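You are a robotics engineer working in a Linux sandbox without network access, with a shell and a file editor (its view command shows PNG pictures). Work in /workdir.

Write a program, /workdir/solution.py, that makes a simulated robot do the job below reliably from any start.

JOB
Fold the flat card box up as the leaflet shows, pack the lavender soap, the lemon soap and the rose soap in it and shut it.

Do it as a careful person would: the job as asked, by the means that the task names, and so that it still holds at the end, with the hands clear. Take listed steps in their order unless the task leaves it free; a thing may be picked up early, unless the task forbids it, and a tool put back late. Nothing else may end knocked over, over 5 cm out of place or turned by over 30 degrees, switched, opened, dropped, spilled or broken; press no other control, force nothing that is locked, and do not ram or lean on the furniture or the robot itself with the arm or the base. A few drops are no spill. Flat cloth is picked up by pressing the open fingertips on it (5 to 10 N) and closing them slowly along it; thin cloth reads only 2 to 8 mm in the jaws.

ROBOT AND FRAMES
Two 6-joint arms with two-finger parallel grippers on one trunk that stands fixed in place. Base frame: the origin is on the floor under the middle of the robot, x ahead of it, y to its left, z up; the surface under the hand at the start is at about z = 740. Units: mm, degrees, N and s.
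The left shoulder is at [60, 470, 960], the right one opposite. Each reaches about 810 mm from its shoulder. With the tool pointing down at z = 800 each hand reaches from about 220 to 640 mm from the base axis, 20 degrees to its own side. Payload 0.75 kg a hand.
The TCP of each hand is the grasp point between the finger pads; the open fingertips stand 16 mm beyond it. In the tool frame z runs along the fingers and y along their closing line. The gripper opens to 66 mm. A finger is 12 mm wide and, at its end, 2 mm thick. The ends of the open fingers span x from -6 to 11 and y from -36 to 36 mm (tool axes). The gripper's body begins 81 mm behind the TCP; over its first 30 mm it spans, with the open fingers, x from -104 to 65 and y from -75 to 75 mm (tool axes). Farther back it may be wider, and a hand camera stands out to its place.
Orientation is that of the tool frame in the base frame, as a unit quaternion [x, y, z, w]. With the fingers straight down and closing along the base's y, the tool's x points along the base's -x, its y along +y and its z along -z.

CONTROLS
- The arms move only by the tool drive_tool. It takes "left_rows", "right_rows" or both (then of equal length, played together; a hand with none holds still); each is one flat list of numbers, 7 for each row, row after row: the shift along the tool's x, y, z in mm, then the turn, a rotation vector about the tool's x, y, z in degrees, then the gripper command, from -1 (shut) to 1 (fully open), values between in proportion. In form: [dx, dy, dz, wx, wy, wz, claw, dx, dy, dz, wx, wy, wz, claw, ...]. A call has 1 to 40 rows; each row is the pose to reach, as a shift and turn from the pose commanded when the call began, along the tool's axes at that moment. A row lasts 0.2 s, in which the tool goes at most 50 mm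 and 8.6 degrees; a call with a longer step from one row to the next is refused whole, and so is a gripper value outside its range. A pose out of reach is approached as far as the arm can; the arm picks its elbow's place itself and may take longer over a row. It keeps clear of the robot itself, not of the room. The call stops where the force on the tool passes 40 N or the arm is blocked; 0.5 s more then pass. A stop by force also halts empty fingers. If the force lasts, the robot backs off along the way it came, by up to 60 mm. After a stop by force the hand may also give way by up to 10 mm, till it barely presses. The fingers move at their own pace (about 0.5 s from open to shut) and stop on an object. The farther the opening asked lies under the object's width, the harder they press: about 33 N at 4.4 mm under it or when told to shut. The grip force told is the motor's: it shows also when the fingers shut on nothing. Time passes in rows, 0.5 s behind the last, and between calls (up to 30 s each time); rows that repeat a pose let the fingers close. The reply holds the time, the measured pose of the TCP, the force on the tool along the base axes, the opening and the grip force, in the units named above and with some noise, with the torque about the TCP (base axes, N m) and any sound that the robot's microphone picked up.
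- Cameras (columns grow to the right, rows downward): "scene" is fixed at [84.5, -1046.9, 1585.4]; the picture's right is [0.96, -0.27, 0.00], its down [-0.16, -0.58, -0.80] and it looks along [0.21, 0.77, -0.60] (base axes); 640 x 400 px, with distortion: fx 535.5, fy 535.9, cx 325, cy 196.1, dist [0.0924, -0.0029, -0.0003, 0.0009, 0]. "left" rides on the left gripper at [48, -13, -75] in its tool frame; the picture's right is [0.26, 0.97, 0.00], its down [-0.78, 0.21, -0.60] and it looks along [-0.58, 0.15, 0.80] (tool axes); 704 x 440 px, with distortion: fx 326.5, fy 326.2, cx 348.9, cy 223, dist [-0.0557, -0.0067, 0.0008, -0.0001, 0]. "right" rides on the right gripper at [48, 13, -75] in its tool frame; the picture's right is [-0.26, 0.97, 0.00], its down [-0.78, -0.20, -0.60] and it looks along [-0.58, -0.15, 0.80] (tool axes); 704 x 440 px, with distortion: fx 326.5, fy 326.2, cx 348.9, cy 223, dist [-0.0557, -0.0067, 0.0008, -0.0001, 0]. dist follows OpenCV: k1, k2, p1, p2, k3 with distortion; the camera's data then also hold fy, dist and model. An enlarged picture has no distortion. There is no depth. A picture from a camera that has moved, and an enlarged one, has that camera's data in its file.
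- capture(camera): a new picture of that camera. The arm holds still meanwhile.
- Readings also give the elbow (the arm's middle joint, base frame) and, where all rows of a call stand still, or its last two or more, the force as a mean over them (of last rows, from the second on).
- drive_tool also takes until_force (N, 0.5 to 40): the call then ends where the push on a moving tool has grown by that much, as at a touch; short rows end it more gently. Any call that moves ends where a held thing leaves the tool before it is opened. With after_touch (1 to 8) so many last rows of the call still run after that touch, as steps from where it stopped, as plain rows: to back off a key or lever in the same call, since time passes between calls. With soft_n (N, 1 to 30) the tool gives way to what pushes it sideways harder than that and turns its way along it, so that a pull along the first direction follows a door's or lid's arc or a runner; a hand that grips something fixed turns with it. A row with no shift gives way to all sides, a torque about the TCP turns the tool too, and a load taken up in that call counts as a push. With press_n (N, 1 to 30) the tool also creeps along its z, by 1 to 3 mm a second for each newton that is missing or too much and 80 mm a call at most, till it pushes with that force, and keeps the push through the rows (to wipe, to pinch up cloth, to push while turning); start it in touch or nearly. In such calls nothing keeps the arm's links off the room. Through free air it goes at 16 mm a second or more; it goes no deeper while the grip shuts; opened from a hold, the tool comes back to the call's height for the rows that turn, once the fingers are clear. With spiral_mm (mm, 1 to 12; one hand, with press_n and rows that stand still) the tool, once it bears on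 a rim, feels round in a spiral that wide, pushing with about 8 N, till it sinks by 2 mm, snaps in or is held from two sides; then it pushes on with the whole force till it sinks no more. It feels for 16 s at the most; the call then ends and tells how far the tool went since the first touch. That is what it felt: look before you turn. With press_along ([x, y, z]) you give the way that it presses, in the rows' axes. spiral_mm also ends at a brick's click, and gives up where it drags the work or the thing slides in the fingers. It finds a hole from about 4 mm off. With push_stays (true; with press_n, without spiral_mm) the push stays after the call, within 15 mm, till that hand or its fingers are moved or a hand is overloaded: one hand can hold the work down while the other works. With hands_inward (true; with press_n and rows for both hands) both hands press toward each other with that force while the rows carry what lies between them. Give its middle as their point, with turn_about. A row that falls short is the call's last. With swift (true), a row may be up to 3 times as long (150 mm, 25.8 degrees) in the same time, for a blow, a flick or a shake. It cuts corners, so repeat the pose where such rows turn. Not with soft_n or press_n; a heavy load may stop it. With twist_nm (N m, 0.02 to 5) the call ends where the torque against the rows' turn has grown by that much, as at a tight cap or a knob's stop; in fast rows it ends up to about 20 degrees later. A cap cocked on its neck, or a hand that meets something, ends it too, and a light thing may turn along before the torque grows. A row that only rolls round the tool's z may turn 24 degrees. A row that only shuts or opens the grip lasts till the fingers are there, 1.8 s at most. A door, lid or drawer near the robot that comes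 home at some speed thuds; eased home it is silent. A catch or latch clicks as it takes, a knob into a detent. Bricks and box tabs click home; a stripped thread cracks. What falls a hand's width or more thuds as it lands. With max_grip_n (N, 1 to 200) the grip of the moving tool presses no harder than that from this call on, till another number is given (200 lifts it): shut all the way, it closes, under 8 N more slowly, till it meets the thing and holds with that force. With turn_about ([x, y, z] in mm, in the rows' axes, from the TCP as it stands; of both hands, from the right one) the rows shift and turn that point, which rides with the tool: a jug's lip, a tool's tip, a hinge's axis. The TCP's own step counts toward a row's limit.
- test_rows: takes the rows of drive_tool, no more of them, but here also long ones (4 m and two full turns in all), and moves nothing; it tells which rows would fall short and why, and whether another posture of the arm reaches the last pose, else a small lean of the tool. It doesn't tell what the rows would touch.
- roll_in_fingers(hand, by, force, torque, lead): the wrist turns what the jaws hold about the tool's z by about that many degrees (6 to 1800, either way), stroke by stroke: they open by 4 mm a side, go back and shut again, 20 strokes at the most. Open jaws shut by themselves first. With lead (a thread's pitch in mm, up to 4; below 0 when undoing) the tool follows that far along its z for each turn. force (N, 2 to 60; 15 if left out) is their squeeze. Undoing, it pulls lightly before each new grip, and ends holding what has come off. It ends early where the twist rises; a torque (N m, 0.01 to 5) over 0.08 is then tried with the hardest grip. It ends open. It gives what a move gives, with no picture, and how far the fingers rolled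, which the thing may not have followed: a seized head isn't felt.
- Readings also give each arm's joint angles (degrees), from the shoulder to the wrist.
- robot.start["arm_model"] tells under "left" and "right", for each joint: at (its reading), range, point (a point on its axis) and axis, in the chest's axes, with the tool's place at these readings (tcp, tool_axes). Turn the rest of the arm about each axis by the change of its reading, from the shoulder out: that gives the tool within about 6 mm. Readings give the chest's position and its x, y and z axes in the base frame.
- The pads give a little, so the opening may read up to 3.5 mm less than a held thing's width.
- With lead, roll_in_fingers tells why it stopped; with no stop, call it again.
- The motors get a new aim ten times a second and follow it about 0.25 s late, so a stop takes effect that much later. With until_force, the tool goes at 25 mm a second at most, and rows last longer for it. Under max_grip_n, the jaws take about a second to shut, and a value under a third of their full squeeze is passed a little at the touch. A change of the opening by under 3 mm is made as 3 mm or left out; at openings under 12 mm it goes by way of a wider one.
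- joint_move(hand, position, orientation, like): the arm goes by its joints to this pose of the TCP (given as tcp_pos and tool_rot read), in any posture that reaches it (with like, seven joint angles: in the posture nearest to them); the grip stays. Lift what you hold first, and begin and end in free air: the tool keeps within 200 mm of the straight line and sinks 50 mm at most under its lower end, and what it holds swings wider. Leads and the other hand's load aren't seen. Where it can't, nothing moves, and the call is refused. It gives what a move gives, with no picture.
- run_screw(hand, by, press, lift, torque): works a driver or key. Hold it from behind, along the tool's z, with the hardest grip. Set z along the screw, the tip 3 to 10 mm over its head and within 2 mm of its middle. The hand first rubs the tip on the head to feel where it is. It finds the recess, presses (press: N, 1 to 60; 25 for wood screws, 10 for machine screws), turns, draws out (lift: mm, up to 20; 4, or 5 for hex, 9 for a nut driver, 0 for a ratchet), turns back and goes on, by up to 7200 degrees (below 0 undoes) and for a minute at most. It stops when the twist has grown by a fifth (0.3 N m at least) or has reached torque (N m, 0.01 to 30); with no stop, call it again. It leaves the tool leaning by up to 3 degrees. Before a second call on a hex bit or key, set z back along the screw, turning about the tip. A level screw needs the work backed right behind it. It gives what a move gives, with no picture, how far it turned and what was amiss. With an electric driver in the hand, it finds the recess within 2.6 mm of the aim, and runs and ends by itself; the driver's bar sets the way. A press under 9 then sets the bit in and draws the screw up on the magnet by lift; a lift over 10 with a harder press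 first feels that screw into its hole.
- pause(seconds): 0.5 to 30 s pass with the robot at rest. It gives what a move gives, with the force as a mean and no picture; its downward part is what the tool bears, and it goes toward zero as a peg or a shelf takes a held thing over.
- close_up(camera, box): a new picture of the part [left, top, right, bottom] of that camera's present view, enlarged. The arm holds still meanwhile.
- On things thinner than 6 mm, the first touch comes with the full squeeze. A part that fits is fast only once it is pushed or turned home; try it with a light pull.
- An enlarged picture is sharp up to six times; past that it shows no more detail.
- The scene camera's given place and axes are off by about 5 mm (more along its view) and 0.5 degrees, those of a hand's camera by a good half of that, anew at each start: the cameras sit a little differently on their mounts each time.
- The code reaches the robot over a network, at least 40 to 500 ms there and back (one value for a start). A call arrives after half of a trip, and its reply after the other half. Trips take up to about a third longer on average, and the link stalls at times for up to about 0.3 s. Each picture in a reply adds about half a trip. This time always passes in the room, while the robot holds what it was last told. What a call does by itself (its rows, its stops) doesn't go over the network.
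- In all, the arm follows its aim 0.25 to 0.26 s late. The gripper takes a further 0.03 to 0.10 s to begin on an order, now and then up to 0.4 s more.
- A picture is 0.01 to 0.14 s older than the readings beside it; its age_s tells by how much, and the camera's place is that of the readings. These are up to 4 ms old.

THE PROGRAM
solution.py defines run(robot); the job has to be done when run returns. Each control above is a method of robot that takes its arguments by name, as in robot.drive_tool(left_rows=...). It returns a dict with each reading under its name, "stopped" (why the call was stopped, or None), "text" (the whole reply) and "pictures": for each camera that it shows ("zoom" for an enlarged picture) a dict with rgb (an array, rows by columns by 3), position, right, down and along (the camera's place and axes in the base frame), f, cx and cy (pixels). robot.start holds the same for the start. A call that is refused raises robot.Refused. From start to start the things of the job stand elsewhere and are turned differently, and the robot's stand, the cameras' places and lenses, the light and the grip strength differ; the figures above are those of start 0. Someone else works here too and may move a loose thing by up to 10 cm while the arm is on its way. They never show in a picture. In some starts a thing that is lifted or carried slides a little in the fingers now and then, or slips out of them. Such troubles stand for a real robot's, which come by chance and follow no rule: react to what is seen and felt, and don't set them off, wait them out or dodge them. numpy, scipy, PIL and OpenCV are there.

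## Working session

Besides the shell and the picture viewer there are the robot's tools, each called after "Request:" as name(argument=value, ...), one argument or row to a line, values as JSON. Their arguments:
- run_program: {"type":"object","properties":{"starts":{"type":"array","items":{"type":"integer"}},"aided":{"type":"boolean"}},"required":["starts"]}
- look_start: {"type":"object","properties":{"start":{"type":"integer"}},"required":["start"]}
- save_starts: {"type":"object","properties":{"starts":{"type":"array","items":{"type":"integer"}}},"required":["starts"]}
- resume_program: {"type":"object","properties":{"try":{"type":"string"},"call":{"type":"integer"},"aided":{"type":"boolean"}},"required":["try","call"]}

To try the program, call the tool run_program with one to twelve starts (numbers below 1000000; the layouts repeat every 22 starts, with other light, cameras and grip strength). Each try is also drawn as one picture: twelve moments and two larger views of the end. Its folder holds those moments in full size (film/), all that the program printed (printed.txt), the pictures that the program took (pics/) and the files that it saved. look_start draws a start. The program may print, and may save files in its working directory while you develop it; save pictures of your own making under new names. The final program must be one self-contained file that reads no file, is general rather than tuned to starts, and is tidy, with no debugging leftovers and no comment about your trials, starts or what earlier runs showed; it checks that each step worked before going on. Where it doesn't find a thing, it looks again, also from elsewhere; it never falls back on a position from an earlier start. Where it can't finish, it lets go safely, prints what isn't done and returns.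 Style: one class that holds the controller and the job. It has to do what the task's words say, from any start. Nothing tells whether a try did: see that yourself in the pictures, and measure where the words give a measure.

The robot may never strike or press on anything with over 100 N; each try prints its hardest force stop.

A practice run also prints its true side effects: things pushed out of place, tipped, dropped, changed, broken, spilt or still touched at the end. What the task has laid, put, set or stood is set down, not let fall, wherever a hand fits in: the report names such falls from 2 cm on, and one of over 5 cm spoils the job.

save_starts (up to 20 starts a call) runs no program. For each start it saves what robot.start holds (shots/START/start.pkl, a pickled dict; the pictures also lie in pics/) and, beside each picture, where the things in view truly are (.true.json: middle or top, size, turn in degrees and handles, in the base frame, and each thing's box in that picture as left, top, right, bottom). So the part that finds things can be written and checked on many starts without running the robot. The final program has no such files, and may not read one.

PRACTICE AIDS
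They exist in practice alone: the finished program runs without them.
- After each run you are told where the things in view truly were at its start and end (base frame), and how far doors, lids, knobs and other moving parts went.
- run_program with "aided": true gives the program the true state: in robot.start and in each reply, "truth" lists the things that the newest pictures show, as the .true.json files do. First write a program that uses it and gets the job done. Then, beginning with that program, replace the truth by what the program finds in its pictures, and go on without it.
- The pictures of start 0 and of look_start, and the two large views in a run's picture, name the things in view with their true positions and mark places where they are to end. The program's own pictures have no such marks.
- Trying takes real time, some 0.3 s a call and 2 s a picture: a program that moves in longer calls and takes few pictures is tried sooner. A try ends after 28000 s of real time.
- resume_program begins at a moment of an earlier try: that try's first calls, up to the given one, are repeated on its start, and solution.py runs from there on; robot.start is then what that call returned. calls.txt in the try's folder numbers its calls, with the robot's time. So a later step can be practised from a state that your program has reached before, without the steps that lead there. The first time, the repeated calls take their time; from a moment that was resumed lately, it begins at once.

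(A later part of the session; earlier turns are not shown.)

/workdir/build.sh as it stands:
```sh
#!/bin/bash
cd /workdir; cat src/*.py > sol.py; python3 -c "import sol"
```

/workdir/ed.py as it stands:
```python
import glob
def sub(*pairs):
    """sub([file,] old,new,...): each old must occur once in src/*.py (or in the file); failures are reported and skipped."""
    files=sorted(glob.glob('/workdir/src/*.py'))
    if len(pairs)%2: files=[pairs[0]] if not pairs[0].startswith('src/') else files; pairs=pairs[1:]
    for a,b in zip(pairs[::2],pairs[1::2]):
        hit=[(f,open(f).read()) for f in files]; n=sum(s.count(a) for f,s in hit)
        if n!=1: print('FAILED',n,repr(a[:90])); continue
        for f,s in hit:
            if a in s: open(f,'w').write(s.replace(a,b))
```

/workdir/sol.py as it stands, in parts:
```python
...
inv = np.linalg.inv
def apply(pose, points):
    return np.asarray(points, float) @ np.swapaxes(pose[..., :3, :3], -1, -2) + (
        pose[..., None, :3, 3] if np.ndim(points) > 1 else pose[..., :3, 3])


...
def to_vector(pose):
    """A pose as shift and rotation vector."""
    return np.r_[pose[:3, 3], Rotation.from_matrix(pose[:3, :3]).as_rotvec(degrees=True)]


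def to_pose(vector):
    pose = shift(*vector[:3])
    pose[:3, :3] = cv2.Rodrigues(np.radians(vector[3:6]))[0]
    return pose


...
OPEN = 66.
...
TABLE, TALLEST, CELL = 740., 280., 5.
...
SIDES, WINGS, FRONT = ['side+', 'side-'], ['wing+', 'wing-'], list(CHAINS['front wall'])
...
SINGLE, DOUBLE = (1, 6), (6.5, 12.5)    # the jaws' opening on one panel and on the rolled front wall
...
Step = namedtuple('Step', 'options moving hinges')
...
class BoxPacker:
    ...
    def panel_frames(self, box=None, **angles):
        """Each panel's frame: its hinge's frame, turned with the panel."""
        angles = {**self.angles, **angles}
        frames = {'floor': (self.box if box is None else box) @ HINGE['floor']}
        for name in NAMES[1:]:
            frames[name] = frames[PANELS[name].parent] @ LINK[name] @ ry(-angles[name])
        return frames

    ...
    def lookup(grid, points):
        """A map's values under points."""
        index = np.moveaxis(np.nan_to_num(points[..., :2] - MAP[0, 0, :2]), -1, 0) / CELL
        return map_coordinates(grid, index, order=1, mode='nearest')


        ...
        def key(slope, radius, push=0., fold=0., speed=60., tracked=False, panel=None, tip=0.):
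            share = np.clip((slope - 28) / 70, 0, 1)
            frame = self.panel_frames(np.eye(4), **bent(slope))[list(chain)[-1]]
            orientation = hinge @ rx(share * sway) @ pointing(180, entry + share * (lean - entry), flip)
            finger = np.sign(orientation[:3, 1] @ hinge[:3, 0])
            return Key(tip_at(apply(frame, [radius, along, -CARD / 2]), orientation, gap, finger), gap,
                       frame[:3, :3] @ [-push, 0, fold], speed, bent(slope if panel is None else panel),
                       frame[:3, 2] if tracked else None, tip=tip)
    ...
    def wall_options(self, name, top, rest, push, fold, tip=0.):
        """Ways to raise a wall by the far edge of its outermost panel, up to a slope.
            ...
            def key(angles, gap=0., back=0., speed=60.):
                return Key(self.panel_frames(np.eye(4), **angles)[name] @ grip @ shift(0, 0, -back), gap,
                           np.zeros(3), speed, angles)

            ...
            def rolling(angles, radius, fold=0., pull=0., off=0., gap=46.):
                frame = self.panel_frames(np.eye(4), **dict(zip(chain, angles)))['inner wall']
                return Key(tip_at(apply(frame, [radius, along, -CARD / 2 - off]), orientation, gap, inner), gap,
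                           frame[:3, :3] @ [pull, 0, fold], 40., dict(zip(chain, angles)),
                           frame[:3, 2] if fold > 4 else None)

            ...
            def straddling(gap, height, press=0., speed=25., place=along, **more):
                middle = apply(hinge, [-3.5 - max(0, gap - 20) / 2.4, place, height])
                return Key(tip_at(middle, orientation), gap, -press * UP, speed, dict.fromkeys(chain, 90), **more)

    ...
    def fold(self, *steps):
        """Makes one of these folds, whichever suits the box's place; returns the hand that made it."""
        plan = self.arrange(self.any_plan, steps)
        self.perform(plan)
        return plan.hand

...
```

```bash
cd /workdir && cat src/1_geo.py src/9_job.py
```

```text
"""Folds a flat card box as its leaflet shows, packs three soaps in it and shuts it.

Poses are 4 x 4 matrices in mm, angles are in degrees. The box's own frame lies under the middle
of its floor, with y toward the front wall and z up.
"""
import heapq
import re
from collections import namedtuple
from contextlib import suppress
from functools import partial
from itertools import product

import cv2
import numpy as np
from scipy.ndimage import distance_transform_edt, map_coordinates
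from scipy.optimize import least_squares
from scipy.spatial.transform import Rotation


def rotation(axis, degrees):
    c, s = np.cos(np.radians(degrees)), np.sin(np.radians(degrees))
    i, j = (axis + 1) % 3, (axis + 2) % 3
    m = np.zeros(np.shape(degrees) + (4, 4))
    m[..., 3, 3] = m[..., axis, axis] = 1
    m[..., i, i] = m[..., j, j] = c
    m[..., j, i], m[..., i, j] = s, -s
    return m


def rx(degrees):
    return rotation(0, degrees)


def ry(degrees):
    return rotation(1, degrees)


def rz(degrees):
    return rotation(2, degrees)


def shift(x, y, z):
    m = np.eye(4)
    m[:3, 3] = x, y, z
    return m


inv = np.linalg.inv


def apply(pose, points):
    return np.asarray(points, float) @ np.swapaxes(pose[..., :3, :3], -1, -2) + (
        pose[..., None, :3, 3] if np.ndim(points) > 1 else pose[..., :3, 3])


def unit(v):
    return v / (np.linalg.norm(v, axis=-1, keepdims=True) + 1e-9)


def to_vector(pose):
    """A pose as shift and rotation vector."""
    return np.r_[pose[:3, 3], Rotation.from_matrix(pose[:3, :3]).as_rotvec(degrees=True)]


def to_pose(vector):
    pose = shift(*vector[:3])
    pose[:3, :3] = cv2.Rodrigues(np.radians(vector[3:6]))[0]
    return pose


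def blend(a, b, t):
    return a @ to_pose(t * to_vector(inv(a) @ b))


def heading(v):
    return np.degrees(np.arctan2(v[..., 1], v[..., 0]))


def pointing(azimuth, tilt, roll):
    """The tool's orientation when it points down, tilted toward an azimuth."""
    return rz(azimuth) @ ry(180 - tilt) @ rz(roll)


def distance_map(blocked):
    """Each square's distance from the blocked ones, below zero among them."""
    return (distance_transform_edt(~blocked) - distance_transform_edt(blocked)) * CELL


def solid(blocked):
    """The blocked squares without specks and slivers."""
    return blocked & (distance_map(distance_map(blocked) < -17) < 25)


# The arms.
HANDS = ('left', 'right')
OTHER = {'left': 'right', 'right': 'left'}
SIGN = {'left': -1, 'right': 1}
SHOULDER = {'left': np.array([60, 470, 960.]), 'right': np.array([60, -470, 960.])}
UPPER_ARM, FOREARM, WRIST = (59.55, 0, 300), 300, 199.7
JOINT_MIN = np.array([-175, -104, 2, -175, -105, -175.])
JOINT_MAX = np.array([175, 70, 178, 175, 126, 175.])
JOINT_FRICTION = np.array([.23, .75, .55, .2, .2, .4])      # degrees by which a joint trails
JOINT_STIFFNESS = np.array([1.33, 4.3, 3.7, 1.05, 1.25, .5])  # N m per degree
PLATE_FRONT, PLATE_BOTTOM, PLATE_TOP = 171, 773, 833        # the plate that carries the arms
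TIP = np.array([2.5, 0, 16.])                               # between the fingertips, tool frame
OPEN = 66.

# Spheres (x, y, z, radius) that fill a finger and the rest of a hand, in the tool frame.
FINGER = np.array([(2.5, 1.5, 12, 4), (-.5, 3.5, 5, 4.5), (5.5, 3.5, 5, 4.5), (-3, 6, -5, 6), (7, 6, -5, 6),
                   (-6, 9, -16, 8), (9, 9, -16, 8), (-10, 12, -28, 10), (12, 12, -28, 10),
                   (-14, 15, -42, 12), (15, 15, -42, 12), (-17, 16, -58, 13), (17, 16, -58, 13)])
PALM = np.array([(x, y, -90, 18) for x in (-7, 7) for y in (-61, -37, -12, 12, 37, 61)]
                + [(55, -13, -86, 18), (55, 13, -86, 18), (32, 0, -103, 22), (-92, 0, -118, 35),
                   (-52, 0, -122, 24), (-4, -14, -115, 33), (-4, 14, -115, 33)])
CUFF = np.array([(0, 0, z, 38) for z in (-152, -180, -205)])
FINGERS = np.stack([FINGER, FINGER * [1, -1, 1, 1]], 1).reshape(-1, 4)
SLEEVE = np.array([(0, 0, z, 36) for z in range(0, FOREARM, 45)])      # in the forearm's frame
ARM = np.array([(0, 0, 190, 42), (0, 0, 245, 42), (0, 0, 300, 42)])     # in the upper arm's frame
RADII = np.vstack([FINGERS, PALM, CUFF, SLEEVE, ARM])[:, 3]

# The table, and a map of it in small squares.
TABLE, TALLEST, CELL = 740., 280., 5.
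MAP = np.stack(np.meshgrid(np.arange(-100, 900, CELL), np.arange(-800, 800, CELL), TABLE, indexing='ij'), -1)[:, :, 0]

# The card: each panel with its parent, its hinge's middle, the heading from the hinge to the
# panel's far edge, and its outline, all as they lie in the flat blank.
CARD = 3.
Panel = namedtuple('Panel', 'parent hinge heading outline')


def both_halves(half):
    return half + [(-x, y) for x, y in reversed(half)]


def mirrored_pair(name, parent, hinge, head, outline):
    return {name + end: Panel(parent and parent.replace('*', end), (s * hinge[0], hinge[1]),
                              90 + s * (head - 90), [(s * x, y) for x, y in outline[::s]])
            for end, s in (('+', 1), ('-', -1))}


PANELS = {
    'floor': Panel(None, (0, 0), 0, both_halves([(91.5, -96.5), (91.5, 96.5)])),
    **mirrored_pair('side', 'floor', (91.5, 0), 0, [(91.5, -93), (139.2, -93), (139.2, 93), (91.5, 93)]),
    **mirrored_pair('front ear', 'side*', (115, 93), 90,
                    [(94.3, 93), (137.3, 93), (137.3, 133.3), (127.2, 153.2), (94.3, 153.2)]),
    **mirrored_pair('back ear', 'side*', (115, -93.5), -90,
                    [(94.3, -148), (127.3, -148), (137.3, -128), (137.3, -93), (94.3, -93)]),
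    'front wall': Panel('floor', (0, 96.5), 90, both_halves([(92.5, 96.5), (92.5, 144.5)])),
    'wall top': Panel('front wall', (0, 144.5), 90, both_halves([(88.7, 144.5), (88.5, 151.5)])),
    'inner wall': Panel('wall top', (0, 151.5), 90, both_halves([
        (88.4, 151.5), (85.9, 197.3), (67.7, 197.3), (66, 200.3), (34, 200.3), (32.3, 197.3)])),
    'back wall': Panel('floor', (0, -96.5), -90, both_halves([(91.3, -145), (91.3, -96.5)])),
    'lid': Panel('back wall', (0, -145), -90, both_halves([(87.5, -327), (87.5, -145)])),
    **mirrored_pair('wing', 'lid', (87.3, -240), 0,
                    [(87.5, -319.8), (126.7, -304.8), (126.7, -194.5), (121.8, -184), (116.1, -174),
                     (110, -165), (103, -157.2), (95, -151.9), (87.5, -150.3)]),
    'flap': Panel('lid', (0, -327), -90, both_halves([(70.3, -366.6), (81.5, -327)])),
}
NAMES = list(PANELS)
# A hinge's frame has x toward the panel's far edge and y along the crease.
HINGE = {n: shift(*p.hinge, CARD / 2) @ rz(p.heading) for n, p in PANELS.items()}
LOCAL = {n: apply(inv(HINGE[n]), [(x, y, CARD / 2) for x, y in p.outline]) for n, p in PANELS.items()}
LENGTH = {n: LOCAL[n][:, 0].max() for n in NAMES}
EXTENT = np.array([[LOCAL[n].min(0), LOCAL[n].max(0)] for n in NAMES])
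LINK = {n: inv(HINGE[p.parent]) @ HINGE[n] for n, p in PANELS.items() if p.parent}
# Panels that hang on one another, and how much each crease bends while the first stays below ELASTIC degrees.
CHAINS = {'front wall': {'front wall': 1, 'wall top': .9, 'inner wall': .85},
          'back wall': {'back wall': 1, 'lid': .85, 'flap': .2}}
SIDES, WINGS, FRONT = ['side+', 'side-'], ['wing+', 'wing-'], list(CHAINS['front wall'])
EARS = ['front ear+', 'front ear-', 'back ear+', 'back ear-']
LID = ['back wall', 'lid', *WINGS, 'flap']
ELASTIC = 12.
INNER_EDGE = 45.8       # the inner wall's length beside its tabs
SINGLE, DOUBLE = (1, 6), (6.5, 12.5)    # the jaws' opening on one panel and on the rolled front wall
FLOOR_SPOTS = list(product(range(-60, 61, 30), repeat=2))
FLAT_SPOTS = FLOOR_SPOTS + list(product(range(-60, 61, 30), (-120, 120, 165)))


def rim_samples():
    """Points along the panels' edges: panel number, point, direction along the edge and out of it."""
    found = []
    for number, name in enumerate(NAMES):
        for a, b in zip(LOCAL[name], np.roll(LOCAL[name], -1, 0)):
            along = unit(b - a)
            found += [(number, a + along * t, along, np.cross(along, [0, 0, 1]))
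                      for t in np.arange(2.5, np.linalg.norm(b - a) - 2, 4)]
    return [np.array(column) for column in zip(*found)]


RIM_PANEL, RIM_POINT, RIM_ALONG, RIM_OUT = rim_samples()

# The soaps: their size, the board's thickness, their places in the box, and the colour of their ends
# against their white band: the hue, as a heading in the plane of red over green and blue over green,
# how far it may be off, and how much darker (as a logarithm) the ends may be.
SOAP, BOARD, LIFT = np.array([75, 46, 22.]), 10., 65.
SLOTS = [shift(x, y, CARD + SOAP[2]) @ rz(turn) for x, y, turn in (
    (35, -41, 90), (-35, -41, 90), (0, 40, 0), (0, 45, 0), (-35, 36, 90), (35, 36, 90), (0, 36, 90), (0, -41, 90),
    (0, -42, 0), (45, -41, 90), (-45, -41, 90))]
# The colour of each soap's ends against its band: hue, tolerance, least strength and least brightness.
HUES = {'lavender': (58, 28, .03, -.85), 'lemon': (-87, 19, .1, -.5), 'rose': (8, 34, .03, -.55)}

# A picture without distortion, its camera, and its pixels sorted by colour.
View = namedtuple('View', 'rgb lens pose warmth table card')
# A waypoint: the tool's pose, the opening, and the force that the fingertips are to exert.
Way = namedtuple('Way', 'pose gap force', defaults=[(0., 0., 0.)])
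# A waypoint in the box's frame, with its speed (none: a rest), the hinges' angles there, the
# direction in which a lag is to be made up by more force, the limit of the jaws' squeeze, the angle
# by which the other hand tips the box forward meanwhile, whether that hand still holds the box, the
# range in which the jaws' opening has to lie, and the lag that tells of a jam.
Key = namedtuple('Key', 'pose gap force speed angles track squeeze tip held grip jam',
                 defaults=[(0., 0., 0.), 60., {}, None, 200., 0., True, None, np.inf])
# A step: its optional lists of keys, each with the spots to hold the floor at (none: the box is held
# by a wall), the panels that move, and the hinges whose angles are in doubt if it fails.
Step = namedtuple('Step', 'options moving hinges')
# One way of doing a step: the working hand and its keys, and how the other hand holds the card.
Plan = namedtuple('Plan', 'margin hand keys hold pinch hinges', defaults=[0., None, None, None, False, ()])
UP = np.array([0, 0, 1.])


def tip_at(point, orientation, gap=0., finger=0):
    """The tool's pose that puts one fingertip (+1 or -1), or the spot between them, at a point."""
    pose = orientation.copy()
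    pose[..., :3, 3] = point - orientation[..., :3, :3] @ (TIP + [0, finger * gap / 2, 0])
    return pose


# Ways to grip a soap, tilted along it and leaning across it, and how awkward each is.
GRIPS, GRIP_EFFORTS = map(np.array, zip(*[
    (rz(end) @ tip_at([0, 0, 6.5 + abs(lean) / 4 - SOAP[2]], rx(lean) @ pointing(0, tilt, flip)), tilt + 3 * abs(lean))
    for tilt, lean, end, flip in product((0, 14, 25, 34), (0, 7, -7, 13, -13), (0, 180), (0, 180))]))
STEEP, BACKED = GRIPS[GRIP_EFFORTS == 0], shift(0, 0, -65)


class Trouble(Exception):
    """A step could not be made as planned."""


class NoPath(Trouble):
    """A hand cannot get to where it is wanted."""


class Jam(Trouble):
    """A panel does not follow the hand that folds it."""



    # ------------------------------------------------------------------ the job

    def fold(self, *steps):
        """Makes one of these folds, whichever suits the box's place; returns the hand that made it."""
        plan = self.arrange(self.any_plan, steps)
        self.perform(plan)
        return plan.hand

    def expect(self, least, *hinges):
        slope = sum(self.angles[name] for name in hinges)
        if slope < least:
            raise Trouble(f'the {hinges[-1]} has come to only {slope:.0f} degrees')

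    def raise_side(self, name):
        """Bends a side far over, so that it springs back to upright; the floor turns its ears outward."""
        ears = [ear for ear in EARS if PANELS[ear].parent == name]
        if self.angles[name] < 86:
            push = 14 + 2 * min(self.again, 2)
            hand = self.fold(Step(self.wall_options(name, 156, 90, push, 5.5), [name, *ears], [name]))
            self.angles.update(dict.fromkeys(ears, -28.))
            self.look(hand, name)
        self.angles.update(dict.fromkeys(ears, np.clip(3.7 * (84 - self.angles[name]), -37, 0)))
        self.angles[name] = min(self.angles[name], 92.)
        self.expect(84, name)

    def turn_in_ear(self):
        self.fold(*(Step(self.twist_options(name, {name: 153}, {name: 90}, (33, 7.3), (90, 78, 102), FLAT_SPOTS),
                         [name, PANELS[name].parent], [name]) for name in EARS if name not in self.folded))
        self.folded.add(self.doubtful[-1])

    def raise_front(self):
        hand = self.fold(Step(self.wall_options('front wall', 112, 57, 10 + 1.5 * min(self.again, 2), 3.5), FRONT, FRONT[:1]))
        self.angles.update({'front wall': 42., 'wall top': 2., 'inner wall': 0.})
        self.look(hand, 'front wall')
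        self.expect(34, 'front wall')
        self.clicks = 0

    def roll_front(self):
        """Rolls the front wall over, and wipes it down till both its tabs have been heard to click."""
        if self.angles['inner wall'] >= 45 and self.angles['front wall'] < 78:
            self.angles.update({'wall top': 54., 'inner wall': 64.})
        plan = self.arrange(self.best_plan, Step(self.roll_options(), FRONT + EARS[:2], FRONT[:1]))
        self.perform(plan._replace(keys=plan.keys[:-1]))
        for _ in range(2):
            if self.clicks < 2:
                self.follow(plan.hand, plan.keys[-10:-1])
        self.follow(plan.hand, plan.keys[-1:])
        if self.clicks < 2:
            raise Trouble('the tabs of the inner wall have not clicked home')

    def raise_back(self):
        hand = self.fold(Step(self.wall_options('back wall', 103, 52, 8, 1.3, 8), LID, LID[:1]))
        self.angles.update({'back wall': 36., 'lid': 5., 'flap': 1.})
        self.look(hand, 'back wall')
        self.expect(24, 'back wall')

    def fold_wing(self):
        hand = self.fold(*(Step(self.twist_options(name, {name: 160}, {name: 90}, (27, 58), (48, 55, 62), dwell=4),
                                [name, 'flap', 'lid'], ['back wall', name]) for name in WINGS if name not in self.folded))
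        self.look(hand, 'back wall')
        self.folded.add(self.doubtful[-1])

    def fold_flap(self):
        """Folds the flap only so far that it stays springy: its friction is what keeps the lid shut."""
        wall = self.angles['back wall']
        options = self.twist_options('flap', {'flap': 134, 'back wall': wall - 12, 'lid': 0},
                                     {'flap': 76, 'back wall': wall - 6, 'lid': 4}, (22, 0), (0, 20, -20, 35, -35))
        self.look(self.fold(Step(options, LID, ['back wall', 'flap'])), 'back wall')
        self.folded.add('flap')

    def pack_soaps(self):
        """Packs the soaps in their order; one that gives trouble waits till the others are out of its way."""
        waiting = [name for name in self.order if name not in self.packed]
        self.let_go()
        for name in waiting:
            if name not in self.soaps:
                self.seek_soap(name)
        for name in waiting:
            self.order.append(self.order.pop(self.order.index(name)))
            self.pack(name)

    def shut(self):
        """Shuts the lid; if its wings have caught on the sides before, they and the flap are folded anew first."""
        while not self.folded.issuperset(WINGS):
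            self.fold_wing()
        if 'flap' not in self.folded:
            self.fold_flap()
        try:
            hand = self.swing_lid()
        except Jam:
            self.folded -= {*WINGS, 'flap'}
            self.angles.update({'back wall': 43., 'lid': 18., **dict.fromkeys(WINGS, 84.)})
            raise
        self.look(hand, 'lid')
        self.expect(175, 'back wall', 'lid')

    def back_off(self, hand):
        """Takes a free hand that is close to something a little way back or up, whichever the arm can do."""
        pose, gap = self.tool(hand), max(self.gap[hand], 30)
        here = self.ik(hand, pose)
        if min(self.clearance(hand, here, gap, self.panel_frames()), self.apart(hand, here, gap)) < 20:
            ways = np.array([pose @ shift(0, 0, -45), shift(0, 0, 45) @ pose,
                             shift(*45 * unit(unit(SHOULDER[hand] - pose[:3, 3]) + UP)) @ pose])
            q, _, margin = self.postures(hand, ways, gap, np.zeros(3), tips=0)
            margin = np.fmin(margin, self.apart(hand, q, gap)).clip(max=5)
            self.move({hand: [Way(pose, gap), Way(ways[margin.argmax()], gap)]})

    def withdraw(self):
        """Takes the hands off the work, the one that holds the card last, puts a held soap back, and parks them."""
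        waiting = sorted(HANDS, key=lambda hand: hand in self.holding)
        for hand in 2 * waiting:
            with suppress(Trouble):
                if hand in waiting:
                    (self.let_go if hand in self.holding else self.back_off)(hand)
                    waiting.remove(hand)
        if self.load:
            self.set_down(*self.load)
        self.park(*HANDS)

    def attempt(self, step, tries=6):
        """Does a step, and after trouble begins it anew from a fresh look; tells whether it worked."""
        self.doubtful = ()
        for self.again in range(tries):
            try:
                if self.again:
                    self.withdraw()
                if self.again and self.room is not None:
                    crease = self.crease(self.doubtful[-1]) if self.doubtful else np.eye(4)
                    self.look(self.nearest_hand((self.box @ crease)[:3, 3]), *self.doubtful)
                step()
                return True
            except (Trouble, self.robot.Refused) as trouble:
                print(f'Trouble: {trouble}')
        return False

    def steps(self):
        return [('find the blank', self.get_bearings),
                *(('raise a side', partial(self.raise_side, name)) for name in SIDES),
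                *[('turn in an ear', self.turn_in_ear)] * len(EARS),
                ('raise the front wall', self.raise_front),
                ('roll the inner wall over and click it home', self.roll_front),
                ('raise the back wall', self.raise_back),
                *[('fold a wing of the lid', self.fold_wing)] * len(WINGS),
                ('fold the flap', self.fold_flap),
                ('pack the soaps', self.pack_soaps),
                ('shut the lid', self.shut)]

    def do_job(self):
        steps = self.steps()
        while steps and self.attempt(steps[0][1]):
            steps.pop(0)
        with suppress(Trouble, self.robot.Refused):
            self.withdraw()
        print('Not done: ' + '; '.join(step[0] for step in steps) if steps else 'The box is folded, packed and shut.')


def run(robot):
    BoxPacker(robot).do_job()
```

```bash
cd /workdir && sed -n 20,45p src/2_ctl.py; echo ...; sed -n 150,160p src/2_ctl.py; echo ...; sed -n 125,133p src/3_vis.py; echo ...; sed -n 215,226p src/3_vis.py; echo ...; sed -n 246,254p src/3_vis.py; echo ...; sed -n 255,270p src/4_plan.py; echo ...; sed -n 56,66p src/5_fold.py; echo ...; sed -n 120,134p src/5_fold.py; echo ...; sed -n 20,27p src/6_move.py; echo ...; sed -n 35,42p src/7_pack.py; sed -n 64,66p src/7_pack.py; grep -n "note" src/*.py
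```

```text
        self.gap = {h: OPEN for h in HANDS}
        self.force = {h: np.zeros(3) for h in HANDS}
        self.holding = {}                                   # the poses in which hands hold the card
        self.pinching = dict.fromkeys(HANDS, False)         # whether they do so by a wall
        self.box = shift(0, 0, TABLE)
        self.angles = dict.fromkeys(NAMES, 0.)
        self.watched = False                                # whether it was seen since it was last free or worked on
        self.looker = 'left'                                # the hand that saw it last
        self.folded = set()                                 # the ears, wings and flap that are done
        self.doubtful = ()                                  # the hinges that are being worked on
        self.top = self.room = self.tall = None             # maps of the distance from the table's edge and things on it
        self.lean = np.zeros(3)                             # how far the leaflet recedes for each mm of height
        self.soaps = {}                                     # the poses of their tops, as last seen
        self.packed = {}                                    # the same in the box's frame, once they lie in it
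        self.load = None                                    # the hand that holds a soap, and where it took it
        self.order = list(HUES)
        self.again = 0                                      # how often the present step has failed
        self.random = np.random.default_rng(0)

    # ------------------------------------------------------------------ kinematics

    @staticmethod
    def links(hand, q):
        """The frames of the six joints and of the tool."""
        s = SIGN[hand]
        frames = [shift(*SHOULDER[hand]) @ rz(s * q[..., 0])]
...
            d = np.array([to_vector(inv(last[h]) @ goal[h][0]) for h in hands])
            parts = int(max(np.linalg.norm(d[:, :3], axis=1).max() / 48, np.linalg.norm(d[:, 3:], axis=1).max() / 8.3))
            rows += [{h: (blend(last[h], goal[h][0], t), goal[h][1]) for h in hands}
                     for t in np.linspace(0, 1, parts + 2)[1:]]
            last = {h: goal[h][0] for h in hands}
        flat = {h + '_rows': [round(float(v), 4) for row in rows[:40] for v in
                              (*to_vector(inv(self.commanded[h]) @ row[h][0]), np.clip(2 * row[h][1] / OPEN - 1, -1, 1))]
                for h in hands}
        self.read(self.robot.drive_tool(**flat, **options))
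        why = self.reply['stopped'] or next((v for k, v in self.reply.items() if 'out of reach' in k), None)
        if not why:
...
        for reach in reaches:
            pairs = [self.borders(view, frames(x), reach) for view in views]
            soft = max(reach / 6, .5)
            x = least_squares(lambda x: np.r_[np.arcsinh(residuals(x) / soft) * 2, (x - guess) / spread * 3], x,
                              loss='cauchy' if reach < 20 else 'linear', f_scale=3, x_scale=spread, max_nfev=12).x
            errors = residuals(x)
        return box @ to_pose(x[:6]), dict(zip(hinges, x[6:])), (abs(errors) < 1.2).sum() * (abs(x - guess)[6:] < 25).all()

    def viewpoints(self, hand, points, near=210, far=330, count=2000):
...
            for hand, (offset, mount) in zip(HANDS, x[4:].reshape(2, 2, 6)):
                self.offset[hand], self.mount[hand] = offset, self.mount0[hand] @ to_pose(mount)

        def residuals(x):
            unpack(x)
            errors = [to_vector(inv(self.fk(h, q + self.offset[h]) @ self.mount[h] @ ahead) @ self.box
                                @ inv(sighted) @ ahead) * [2, 2, 2, 8, 8, 8] for h, q, _, sighted in sightings]
            heights = [apply(self.fk(h, q + self.offset[h]), TIP)[2] - self.box[2, 3] - CARD for h, q in touches]
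            return np.r_[np.ravel(errors), np.multiply(heights, 5), x[4:] / np.tile([1, 1, 1, 2, 2, 2, 3, 3, 4, .4, .4, .4], 2),
                         (self.box[2, 3] - TABLE) / 3]

        fit = least_squares(residuals, np.zeros(28), loss='soft_l1', f_scale=2)
...
        self.top, self.room = distance_map(~top), distance_map(solid(top & ~free) & (MAP[..., 0] > PLATE_FRONT + 15))
        white = distance_map(distance_map(white & ~free) < 30) < -30
        broad = distance_map(distance_map(white) < -65) < 100
        self.tall = distance_map(broad & ~free & (MAP[..., 0] > PLATE_FRONT + 100) & (distance_map(top) < 120))
        ahead, behind = self.lookup(self.tall, apply(self.box, [0, -85, 0]) + np.multiply.outer([100, -100], np.eye(2, 3)))
        self.lean = .47 * np.r_[unit(behind - ahead), 0]
        self.soaps = {**self.find_soaps(views[0]), **self.find_soaps(views[1])}

    def get_bearings(self):
...
            return evidence[covered > 0].sum() - sum(abs(angles[name] - self.angles[name]) for name in hinges) / 4

        ranges = [range(-40 * (name in EARS), 105, 4 * len(hinges)) for name in hinges]
        return max((dict(zip(hinges, angles)) for angles in product(*ranges)), key=merit)

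    def locate(self, view, hinges=(), least=50):
        """Corrects the box's pose and some hinges' angles from a view, if so many samples agree; returns how many do."""
        leeway, expected = [15, 15, .3, .1, .1, 4], {name: self.angles[name] for name in hinges}
        fits = [self.fit_card([view], self.box, leeway, guess, (10, 6, 4, 3))
                for guess in [expected] + [self.guess_angles(view, hinges)] * bool(hinges)]
        likely = max(fits, key=lambda fit: fit[2])[1]
        self.angles.update(likely)
        found = self.find_card([view], heading(self.box[:3, 0]) + np.arange(-30, 31, 3))[0]
        fits += [self.fit_card([view], box, leeway, likely) for box in (self.box, found)]
        box, angles, agreeing = max(fits, key=lambda fit: fit[2])
        self.note_fit(fits)
...
                keys += against if now < 45 else [key(now - slack, edge - 4, panel=now)]
            if now < 45:
                keys += [key(14, edge - depth / 8, push, fold * .7, pace, True),
                         key(34, edge - depth / 4, push * .9, fold, pace, True),
                         key(54, edge - depth / 2, push * .65, fold, pace, True)]
            keys += [key(slope, edge - depth, 0, fold, 2 * pace, True) for slope in (*np.linspace(max(now, 76), top, 4), top)]
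            keys += [key(top, edge - depth, 0, fold, 0), *(key(slope, edge - depth) for slope in np.linspace(top, rest, 4)[1:]),
                     key(rest - slack, edge - depth, panel=rest), key(rest - slack, edge + 40, panel=rest)]
            line = apply(self.crease(name), [(x, along * .8, 0) for x in range(-150, -40, 20)])[:, :2]
            options.append((keys, None if tip else [tuple(spot) for spot in line.round()]))
        return options
...
                return Key(tip_at(middle, orientation), gap, -press * UP, speed, dict.fromkeys(chain, 90), **more)

            if now[2] < 45:
                keys = [rolling(now, 70, off=45), rolling(now, 36, off=57), rolling((70, 8, 6), 18, 2, off=18),
                        rolling((90, 10, 8), 15, 4, off=5), rolling((90, 40, 12), 17, 8), rolling((87, 70, 13), 17, 9, -2),
                        rolling((85, 94, 14), 17, 10, -2), rolling((88, 92, 22), 30, 7, 3, gap=42.),
                        rolling((88, 90, 45), 36, 6, 4, gap=40.)]
            else:
                keys = [catching(75, 65), catching(60, 34), catching(28, 32), catching(3, 35, push=5),
                        catching(4, 28, 0, 3)]
            keys += [straddling(38, 12, 7), straddling(38, 2, 9), straddling(36, 5), straddling(20, 5), straddling(0, 5),
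                     straddling(0, 5, speed=0), straddling(0, 5, grip=DOUBLE), straddling(20, 5)]
            wiping = partial(straddling, speed=20., place=wiped)
            keys += [wiping(20, 12), wiping(0, 12), wiping(0, 12, grip=DOUBLE),
                     *(wiping(0, height, press, squeeze=10., grip=DOUBLE)
...
        for hand in HANDS:
            poses = grips if len(grips) else inv(self.box) @ self.presses(hand, self.box, [(0, 0)], 200, tilt=20)
            if len(poses):
                margin = np.min([self.postures(hand, box @ poses, 36 * bool(len(grips)), np.zeros(3),
                                               self.panel_frames(box), 14)[2] for box in boxes[::4]], axis=0).clip(max=10)
                best = max(best, (margin.max(), hand, poses[margin.argmax()]), key=lambda way: way[0])
        return best[1:] if best[1] else None

...
        return score

    def find_soaps(self, view, base=BOARD):
        """The poses of the tops of the soaps that a view shows, if they lie so high above the table."""
        red, green, blue = np.moveaxis(view.rgb / (np.median(view.rgb[view.table], 0) if view.table.any() else 128), -1, 0)
        pale = (green > .85) & (red > 1.02 * green) & (blue > 1.04 * green)
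        points = MAP.reshape(-1, 3) * [1, 1, 0] + (self.box[2, 3] + base + SOAP[2]) * UP
        points = points[(self.sample(pale, self.project(view.lens, view.pose, points)) > .5)
    def soaps_in(self, view):
        """The soaps that a view shows, each at the height that its place calls for: in the box, on the table or board."""
        high, low, soaps = self.find_soaps(view), self.find_soaps(view, CARD / 2), {}
src/4_plan.py:207:            self.note(hand, key, extra)
src/4_plan.py:210:    def note(self, hand, key, extra):
src/4_plan.py:270:        self.note_fit(fits)
src/4_plan.py:276:    def note_fit(self, fits):
```

```bash
cd /workdir && cat > /tmp/e1.py <<'EOF'
from ed import sub
sub(
"# maps of the distance from the table's edge and things on it", "# distance maps: to the table's edge, to things on it",
"""        flat = {h + '_rows': [round(float(v), 4) for row in rows[:40] for v in
                              (*to_vector(inv(self.commanded[h]) @ row[h][0]), np.clip(2 * row[h][1] / OPEN - 1, -1, 1))]
                for h in hands}
""","""        flat = {h + '_rows': [round(float(v), 4) for row in rows[:40] for v in (
            *to_vector(inv(self.commanded[h]) @ row[h][0]), np.clip(2 * row[h][1] / OPEN - 1, -1, 1))] for h in hands}
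""",
"""        return box @ to_pose(x[:6]), dict(zip(hinges, x[6:])), (abs(errors) < 1.2).sum() * (abs(x - guess)[6:] < 25).all()
""","""        agreeing = (abs(errors) < 1.2).sum() * (abs(x - guess)[6:] < 25).all()
        return box @ to_pose(x[:6]), dict(zip(hinges, x[6:])), agreeing
""",
"""            return np.r_[np.ravel(errors), np.multiply(heights, 5), x[4:] / np.tile([1, 1, 1, 2, 2, 2, 3, 3, 4, .4, .4, .4], 2),
                         (self.box[2, 3] - TABLE) / 3]
""","""            return np.r_[np.ravel(errors), np.multiply(heights, 5),
                         x[4:] / np.tile([1, 1, 1, 2, 2, 2, 3, 3, 4, .4, .4, .4], 2), (self.box[2, 3] - TABLE) / 3]
""",
"""        ahead, behind = self.lookup(self.tall, apply(self.box, [0, -85, 0]) + np.multiply.outer([100, -100], np.eye(2, 3)))
""","""        around = apply(self.box, [0, -85, 0]) + np.multiply.outer([100, -100], np.eye(2, 3))
        ahead, behind = self.lookup(self.tall, around)
""",
"Corrects the box's pose and some hinges' angles from a view, if so many samples agree; returns how many do.",
"Corrects the box's pose and some hinges from a view, if so many samples agree; returns how many do.",
"""            keys += [key(slope, edge - depth, 0, fold, 2 * pace, True) for slope in (*np.linspace(max(now, 76), top, 4), top)]
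            keys += [key(top, edge - depth, 0, fold, 0), *(key(slope, edge - depth) for slope in np.linspace(top, rest, 4)[1:]),
""","""            keys += [key(slope, edge - depth, 0, fold, 2 * pace, True)
                     for slope in (*np.linspace(max(now, 76), top, 4), top)]
            keys += [key(top, edge - depth, 0, fold, 0),
                     *(key(slope, edge - depth) for slope in np.linspace(top, rest, 4)[1:]),
""",
"""                        rolling((90, 10, 8), 15, 4, off=5), rolling((90, 40, 12), 17, 8), rolling((87, 70, 13), 17, 9, -2),
                        rolling((85, 94, 14), 17, 10, -2), rolling((88, 92, 22), 30, 7, 3, gap=42.),
                        rolling((88, 90, 45), 36, 6, 4, gap=40.)]
""","""                        rolling((90, 10, 8), 15, 4, off=5), rolling((90, 40, 12), 17, 8),
                        rolling((87, 70, 13), 17, 9, -2), rolling((85, 94, 14), 17, 10, -2),
                        rolling((88, 92, 22), 30, 7, 3, gap=42.), rolling((88, 90, 45), 36, 6, 4, gap=40.)]
""",
"""            keys += [straddling(38, 12, 7), straddling(38, 2, 9), straddling(36, 5), straddling(20, 5), straddling(0, 5),
                     straddling(0, 5, speed=0), straddling(0, 5, grip=DOUBLE), straddling(20, 5)]
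""","""            keys += [straddling(38, 12, 7), straddling(38, 2, 9), straddling(36, 5), straddling(20, 5),
                     straddling(0, 5), straddling(0, 5, speed=0), straddling(0, 5, grip=DOUBLE), straddling(20, 5)]
""",
"""                                               self.panel_frames(box), 14)[2] for box in boxes[::4]], axis=0).clip(max=10)
""","""                                               self.panel_frames(box), 14)[2]
                                 for box in boxes[::4]], axis=0).clip(max=10)
""",
"""        red, green, blue = np.moveaxis(view.rgb / (np.median(view.rgb[view.table], 0) if view.table.any() else 128), -1, 0)
""","""        grey = np.median(view.rgb[view.table], 0) if view.table.any() else 128
        red, green, blue = np.moveaxis(view.rgb / grey, -1, 0)
""",
"The soaps that a view shows, each at the height that its place calls for: in the box, on the table or board.",
"The soaps that a view shows, each at the height of what it lies on: the box, the table or the board.",
"""        hand = self.fold(Step(self.wall_options('front wall', 112, 57, 10 + 1.5 * min(self.again, 2), 3.5), FRONT, FRONT[:1]))
""","""        push = 10 + 1.5 * min(self.again, 2)
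        hand = self.fold(Step(self.wall_options('front wall', 112, 57, push, 3.5), FRONT, FRONT[:1]))
""",
"""                                [name, 'flap', 'lid'], ['back wall', name]) for name in WINGS if name not in self.folded))
""","""                                [name, 'flap', 'lid'], ['back wall', name])
                           for name in WINGS if name not in self.folded))
""",
"""# The soaps: their size, the board's thickness, their places in the box, and the colour of their ends
# against their white band: the hue, as a heading in the plane of red over green and blue over green,
# how far it may be off, and how much darker (as a logarithm) the ends may be.
""","""# The soaps: their size, the board's thickness, how high they are lifted, and their places in the box.
""",
"""# The colour of each soap's ends against its band: hue, tolerance, least strength and least brightness.
""","""# The colour of each soap's ends against its white band: the hue (a heading in the plane of red over
# green and blue over green), how far it may be off, its least strength and its least brightness.
""")
EOF
python3 /tmp/e1.py; awk 'length>120{print FILENAME": "FNR": "$0}' src/*.py; ./build.sh; cat src/4_plan.py
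```

```text
    # ------------------------------------------------------------------ choosing how to do a step

    def postures(self, hand, poses, gaps, forces, panels=None, tips=6):
        """For poses in the base frame: the true joint angles, those to command, and the margin that they leave."""
        q = self.ik(hand, poses)
        margin = self.ease(q)
        commanded, good = q.copy(), margin > 0
        gaps, forces = np.broadcast_to(gaps, margin.shape), np.broadcast_to(forces, margin.shape + (3,))
        commanded[good] += self.yielding(hand, q[good], forces[good])
        margin[good] = np.min([margin[good], self.ease(commanded[good]) + 15, self.off_robot(hand, commanded[good]),
                               self.clearance(hand, q[good], gaps[good], panels, tips)], axis=0)
        return q, commanded - self.offset[hand], margin

    def card_room(self, box, **angles):
        """How far the card keeps from the robot's plate and the things on the table, and its floor from the edge."""
        points = self.rim(self.panel_frames(box, **angles))
        above = np.maximum(points[:, 2] - PLATE_TOP, PLATE_BOTTOM - points[:, 2] + box[2, 3] - TABLE + 4)
        plate = np.maximum(points[:, 0] - PLATE_FRONT, 4 * above)
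        beside = np.where(points[:, 2] < box[2, 3] + 40, self.lookup(self.room, points), self.lookup(self.tall, points))
        borne = self.lookup(self.top, points) + 70 * (RIM_PANEL > 0)
        return min(plate.min(), beside.min() + 4, borne.min())

    def presses(self, hand, box, spots, count, tilt=50):
        """Random poses within reach, the steepest first, in which shut fingers press on spots of the box's floor."""
        uniform, tries = self.random.uniform, 8 * count
        points = apply(box, [(x, y, CARD) for x, y in spots])[self.random.integers(len(spots), size=tries)]
        outward = heading(points - SHOULDER[hand])
        sway = uniform(-1, 1, tries) * uniform(60, 180, tries)
        poses = tip_at(points, pointing(outward + sway, uniform(0, tilt, tries), sway + uniform(-180, 180, tries)))
        poses = poses[self.ease(self.ik(hand, poses)) > 8][:count]
        return poses[poses[:, 2, 2].argsort()]

    @staticmethod
    def pressure(keys, pinch):
        """How hard one hand presses the card down while the other goes through keys."""
        return 18. if pinch else 22. if any(np.any(key.force) for key in keys) else 17.

    @staticmethod
    def bracing(force, pressure, tip=0.):
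        """The force with which one hand holds the card against the other's."""
        return np.multiply(force, [-1, -1, 0]) * (.9 if tip else .6) - (0 if tip else pressure) * UP

    def holds(self, hand, box, spots, keys, moving):
        """Poses in which a hand may hold the card down during keys: poses, margins, true and commanded spheres."""
        poses = self.presses(hand, box, spots, 400) if spots else box @ self.wall_grips(FRONT)
        if box is self.box and hand in self.holding and self.pinching[hand] != bool(spots) and (not spots or min(
                np.linalg.norm(apply(inv(box) @ self.holding[hand], TIP)[:2] - spots, axis=1)) < 22):
            poses = np.concatenate([[self.holding[hand]], poses])
        force = box[:3, :3] @ self.bracing(max((key.force for key in keys), key=np.linalg.norm),
                                           self.pressure(keys, not spots))
        q, commanded, margin = self.postures(hand, poses, 0 if spots else 36, force, self.panel_frames(box),
                                             10 if spots else 14)
        for key in keys[::3]:
            panels = {name: frame for name, frame in self.panel_frames(box, **key.angles).items() if name in moving}
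            good = margin > 0
            margin[good] = np.minimum(margin[good], self.clearance(hand, q[good], 0, panels, 10))
        good = margin > 0
        return (inv(box) @ poses[good], margin[good], self.spheres(hand, q[good], 0)[0],
                self.spheres(hand, commanded[good], OPEN)[0])

    def key_margins(self, hand, box, poses, gaps, forces, panels):
        """The margins that keys leave; low fingertips need the bare table under them, and a hard push a bent elbow."""
        tips = apply(box @ poses, TIP)
        ground = np.minimum(self.lookup(self.room, tips) - gaps / 2 - 8, self.lookup(self.top, tips) + 5)
        q, commanded, margins = self.postures(hand, box @ poses, gaps, forces @ box[:3, :3].T, panels)
        loaded = (commanded + self.offset[hand] - q)[..., 1] < -.55
        margins = np.minimum(margins, np.where(loaded, np.maximum((q[..., 2] - 22) / 4.5, 4.1), np.inf))
        return q, commanded, np.minimum(margins, np.maximum(ground, tips[..., 2] - box[2, 3] - BOARD)).min(1)

    def best_plan(self, box, step, enough=10.):
        """The first way of doing a step that leaves enough margin, or else the widest."""
        best, options = Plan(), step.options
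        card = min(self.card_room(box, **key.angles) for key in options[0][0][::2])
        still = {name: frame for name, frame in self.panel_frames(box).items() if name not in step.moving}
        poses, gaps, forces = (np.array([[key[i] for key in keys] for keys, _ in options]) for i in range(3))
        for hand in sorted(HANDS, key=lambda hand: hand in self.holding) if card > 0 else ():
            q = self.ik(hand, box @ poses)
            reached = np.flatnonzero((self.ease(q).min(1) > best.margin) & (abs(np.diff(q, axis=1)).max((1, 2)) < 120))
            for some in (slice(3, None, 9), slice(None)):
                q, commanded, margins = self.key_margins(hand, box, poses[reached, some], gaps[reached, some],
                                                         forces[reached, some], still)
                reached, q, commanded, margins = (a[margins > best.margin] for a in (reached, q, commanded, margins))
            margins, known = np.minimum(margins, min(card, enough)), {}
            for i in np.argsort(-margins, kind='stable')[:40]:
                keys, spots = options[reached[i]]
                held = [key for key in keys if key.held]
                if margins[i] <= best.margin:
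                    break
                if not held:
                    best = Plan(margins[i], hand, keys, hinges=step.hinges)
                    break
                if str(spots) not in known:
                    known[str(spots)] = self.holds(OTHER[hand], box, spots, held, step.moving)
                holds, room, true, pressed = known[str(spots)]
                own, forced = self.spheres(hand, q[i], gaps[reached[i]])[0], self.spheres(hand, commanded[i], OPEN)[0]
                live = np.arange(len(holds))
                room = np.minimum(room, margins[i])
                for k in sorted(range(len(held)), key=lambda k: (len(held) - k - 1) % 5):
                    room[live] = np.min([room[live], self.between(true[live], own[k]) - 6,
                                         self.between(pressed[live], forced[k], links_only=True)], axis=0)
                    live = live[room[live] > best.margin]
                if len(live):
                    pick = live[room[live].argmax()]
                    best = Plan(room[pick], hand, keys, holds[pick], not spots, step.hinges)
            if best.margin >= enough:
                break
        return best

    def any_plan(self, box, steps):
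        """A plan for the first of some steps that leaves enough margin, or else for the widest."""
        best = Plan()
        for step in steps:
            if best.margin < 10:
                best = max(best, self.best_plan(box, step), key=lambda plan: plan.margin)
        return best

    # ------------------------------------------------------------------ working on the card

    def press(self, hand, pose, force):
        """Sets shut fingers down in a pose given in the box's frame, and presses."""
        pose = self.box @ pose
        self.travel(hand, Way(shift(0, 0, 25) @ pose, 0))
        self.move({hand: [Way(shift(0, 0, 3) @ pose, 0)]})
        self.move({hand: [Way(pose, 0, -2 * UP), Way(pose, 0, -force * UP)]}, speed=15)
        self.holding[hand], self.pinching[hand] = pose, False

    def pinch(self, hand, pose):
        """Takes an upright wall from above, in a pose given in the box's frame."""
        pose = self.box @ pose
        self.travel(hand, Way(shift(0, 0, 50) @ pose, 36))
        self.move({hand: [Way(pose, 36), Way(pose, 0), Way(pose, 0)]}, max_grip_n=200)
        self.holding[hand], self.pinching[hand] = pose, True
        self.check_grip(hand, (SINGLE[0], DOUBLE[1]))

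    def check_grip(self, hand, wanted):
        if not wanted[0] < self.reply[hand + '_opening'] < wanted[1]:
            raise Trouble(f'the {hand} hand does not hold the card as it should')

    def let_go(self, *hands):
        """Takes hands that hold the card off it."""
        for hand in hands or HANDS:
            if self.holding.pop(hand, None) is not None:
                self.watched = False
                pose, (gap, rise) = self.tool(hand), (30, 50) if self.pinching[hand] else (0, 25)
                self.move({hand: [Way(pose, 0), Way(pose, gap), Way(shift(0, 0, rise) @ pose, gap)]})

    def touch_floor(self, hand):
        """The joints' readings with the fingertips resting on the box's floor."""
        poses = self.presses(hand, self.box, [(30, 0), (30, 50), (-30, 50)], 400, tilt=35)
        margin = self.postures(hand, poses, 0, np.zeros(3), tips=10)[2] - 200 * poses[:, 2, 2]
        self.press(hand, inv(self.box) @ poses[margin.argmax()], force=6)
        joints = self.joints[hand]
        self.let_go()
        self.park(hand)
        return joints

    def spare_arm(self, hand, way, before):
        """Fits a waypoint to an outstretched arm.

        Its friction reads as a force, so it may push less; and its shoulder cannot rise under load,
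        so the tool tilts a little and the elbow lifts instead."""
        tip, q = apply(way.pose, TIP), self.ik(hand, way.pose)
        pivot, shares = shift(*tip) @ rz(heading(tip - SHOULDER[hand])), np.linspace(.5, 1, 21)
        readings = np.outer(shares, way.force) + min(21, 1000 / q[2]) * pivot[:3, 0] - 5 * UP
        way = way._replace(force=way.force * shares[np.linalg.norm(readings, axis=1) < 31].max(initial=.5))
        if not self.yielding(hand, q, way.force)[1] < -.4:
            return way
        tilts = np.linspace(-4, 4, 161)
        poses = pivot @ ry(tilts) @ inv(pivot) @ way.pose
        q = self.ik(hand, poses)
        rise = np.maximum(self.ik(hand, before)[1] - q[:, 1], 0)
        return way._replace(pose=poses[(abs(tilts) + np.where(self.ease(q) > 0, 20 * rise, 999)).argmin()])

    def follow(self, hand, keys):
        """Takes a hand through keys, making up for its lag by more force, while the other braces the card."""
        other, turn, extra, pending, braces = OTHER[hand], self.box[:3, :3], 0., [], []
        self.watched, pressure = False, self.pressure(keys, self.pinching[other])
        for key, following in zip(keys, keys[1:] + [None]):
            if not key.speed:
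                self.read(self.robot.pause(seconds=5))
                continue
            if not key.held and other in self.holding:
                self.let_go(other)
                self.park(other)
            track = np.zeros(3) if key.track is None else turn @ key.track
            pending.append(self.spare_arm(hand, Way(self.box @ key.pose, key.gap, turn @ key.force + extra * track),
                                          pending[-1].pose if pending else self.fk(hand, self.wanted(hand))))
            if other in self.holding:
                pivot = self.box @ shift(0, np.sign(key.tip) * PANELS['front wall'].hinge[1], 0)
                braces.append(Way(pivot @ rx(-key.tip) @ inv(pivot) @ self.holding[other], 0,
                                  self.bracing(pending[-1].force, pressure, key.tip)))
            if (key.track is None and not key.grip and following
                    and (following.speed, following.squeeze) == (key.speed, key.squeeze)):
                continue
            self.move({hand: pending, other: braces} if braces else {hand: pending}, key.speed, max_grip_n=key.squeeze)
            if key.grip:
                self.check_grip(hand, key.grip)
            self.angles.update(key.angles)
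            if key.track is not None:
                q, tip = self.wanted(hand), apply(pending[-1].pose, TIP)
                give = (apply(self.fk(hand, q + self.yielding(hand, q, track)), TIP) - tip) @ track
                lag = (tip - apply(self.tool(hand), TIP)) @ track
                extra = np.clip(extra + .8 * lag / give, -2, 8)
                if lag > key.jam:
                    raise Jam('the card is jammed')
            self.note(hand, key, extra)
            pending, braces = [], []

    def note(self, hand, key, extra):
        pass

    def perform(self, plan):
        """Lets one hand hold the card, makes sure of its place, and takes the other through the plan's keys."""
        other, planned, self.doubtful = OTHER[plan.hand], self.box, plan.hinges
        self.let_go(plan.hand)
        if plan.hold is None:
            self.let_go(other)
            self.park(other)
        elif other not in self.holding or abs(self.holding[other] - self.box @ plan.hold).max() > .01:
            self.let_go(other)
            if min(self.apart(other, np.array([self.wanted(other), self.ik(other, self.box @ plan.hold)]), OPEN)) < 60:
                self.park(*HANDS if self.tool(other)[2, 3] > self.tool(plan.hand)[2, 3] else [plan.hand])
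            if plan.pinch:
                self.pinch(other, plan.hold)
            else:
                self.press(other, plan.hold, self.pressure(plan.keys, False))
        if not self.watched:
            self.look(plan.hand)
        if np.linalg.norm(to_vector(inv(planned) @ self.box) * [1, 1, 1, 2, 2, 2]) > 14:
            raise Trouble('the box has left its place')
        self.travel(plan.hand, Way(self.box @ plan.keys[0].pose, plan.keys[0].gap))
        self.follow(plan.hand, plan.keys)

    def view_from(self, hand, points, judge=None, **limits):
        """Takes a free hand to where its camera sees points well, and takes a picture."""
        q, share = self.viewpoints(hand, points, **limits)
        if not len(q):
            raise Trouble('there is no place to look from')
        merit = share - np.linalg.norm((q - self.wanted(hand)) * [2, 2, 1.5, 1, 1, 1], axis=1) / 1200
        if judge:
            merit += judge((self.fk(hand, q) @ self.mount[hand])[:, :3, 3])
        self.travel(hand, Way(self.fk(hand, q[merit.argmax()]), OPEN))
        return self.capture(hand)

    def guess_angles(self, view, hinges):
        """The angles of some hinges at which the box covers the most card and the least table in a view."""
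        evidence = view.card[::2, ::2].astype(int) - view.table[::2, ::2]

        def merit(angles):
            covered = np.zeros(evidence.shape, np.uint8)
            for name, frame in self.panel_frames(**angles).items():
                corners = self.project(view.lens, view.pose, apply(frame, LOCAL[name]))
                cv2.fillPoly(covered, [np.round(corners * 8).astype(np.int32)], 1, shift=4)
            return evidence[covered > 0].sum() - sum(abs(angles[name] - self.angles[name]) for name in hinges) / 4

        ranges = [range(-40 * (name in EARS), 105, 4 * len(hinges)) for name in hinges]
        return max((dict(zip(hinges, angles)) for angles in product(*ranges)), key=merit)

    def locate(self, view, hinges=(), least=50):
        """Corrects the box's pose and some hinges from a view, if so many samples agree; returns how many do."""
        leeway, expected = [15, 15, .3, .1, .1, 4], {name: self.angles[name] for name in hinges}
        fits = [self.fit_card([view], self.box, leeway, guess, (10, 6, 4, 3))
                for guess in [expected] + [self.guess_angles(view, hinges)] * bool(hinges)]
        likely = max(fits, key=lambda fit: fit[2])[1]
        self.angles.update(likely)
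        found = self.find_card([view], heading(self.box[:3, 0]) + np.arange(-30, 31, 3))[0]
        fits += [self.fit_card([view], box, leeway, likely) for box in (self.box, found)]
        box, angles, agreeing = max(fits, key=lambda fit: fit[2])
        self.note_fit(fits)
        if agreeing >= least:
            self.box = shift(*box[:2, 3], self.box[2, 3]) @ rz(heading(box[:3, 0]))
        self.angles.update(angles if agreeing >= least else expected)
        return agreeing

    def note_fit(self, fits):
        pass

    def look(self, hand, *hinges):
        """Looks at the card with a free hand, and measures its place and the angles of some hinges."""
        def telling(eyes):
            """A wall is best seen from within and the shut lid from behind: then the edge stands against the table."""
            merit = -sum(np.exp(-np.linalg.norm(eyes - view.pose[:3, 3], axis=1) / 80) for view in views) / 2
            if not hinges:
                return merit
            local = apply(inv(self.panel_frames()[hinges[-1]]), eyes) - [LENGTH[hinges[-1]], 0, 0]
            best = -140 if hinges[-1] == 'lid' and self.angles['lid'] > 70 else 28
            return merit - np.maximum(abs(heading(local[:, ::2]) - best) - 14, 0) / 40

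        views, most = [], 0
        for enough in (90, 70, 50, 50):
            points = self.outer_rim()
            if hinges:
                own = np.isin(RIM_PANEL, [NAMES.index(name) for name in CHAINS.get(hinges[0], hinges)])
                points = np.vstack([points[::2], *(self.rim(self.panel_frames(**{hinges[0]: angle}))[own][::5]
                                                   for angle in (0, self.angles[hinges[0]]))])
            views.append(self.view_from(hand, points, telling))
            most = max(most, self.locate(views[-1], hinges, max(most, 50)))
            if most >= enough:
                self.looker, self.watched = hand, OTHER[hand] in self.holding
                return
            if most < 50 and OTHER[hand] not in self.holding:
                self.park(hand)
                box, score = self.find_card([self.capture('scene')], heading(self.box[:3, 0]) + np.arange(-60, 61, 4))
                self.box = box if score > .25 else self.box
        raise Trouble('the box is not to be seen')
```

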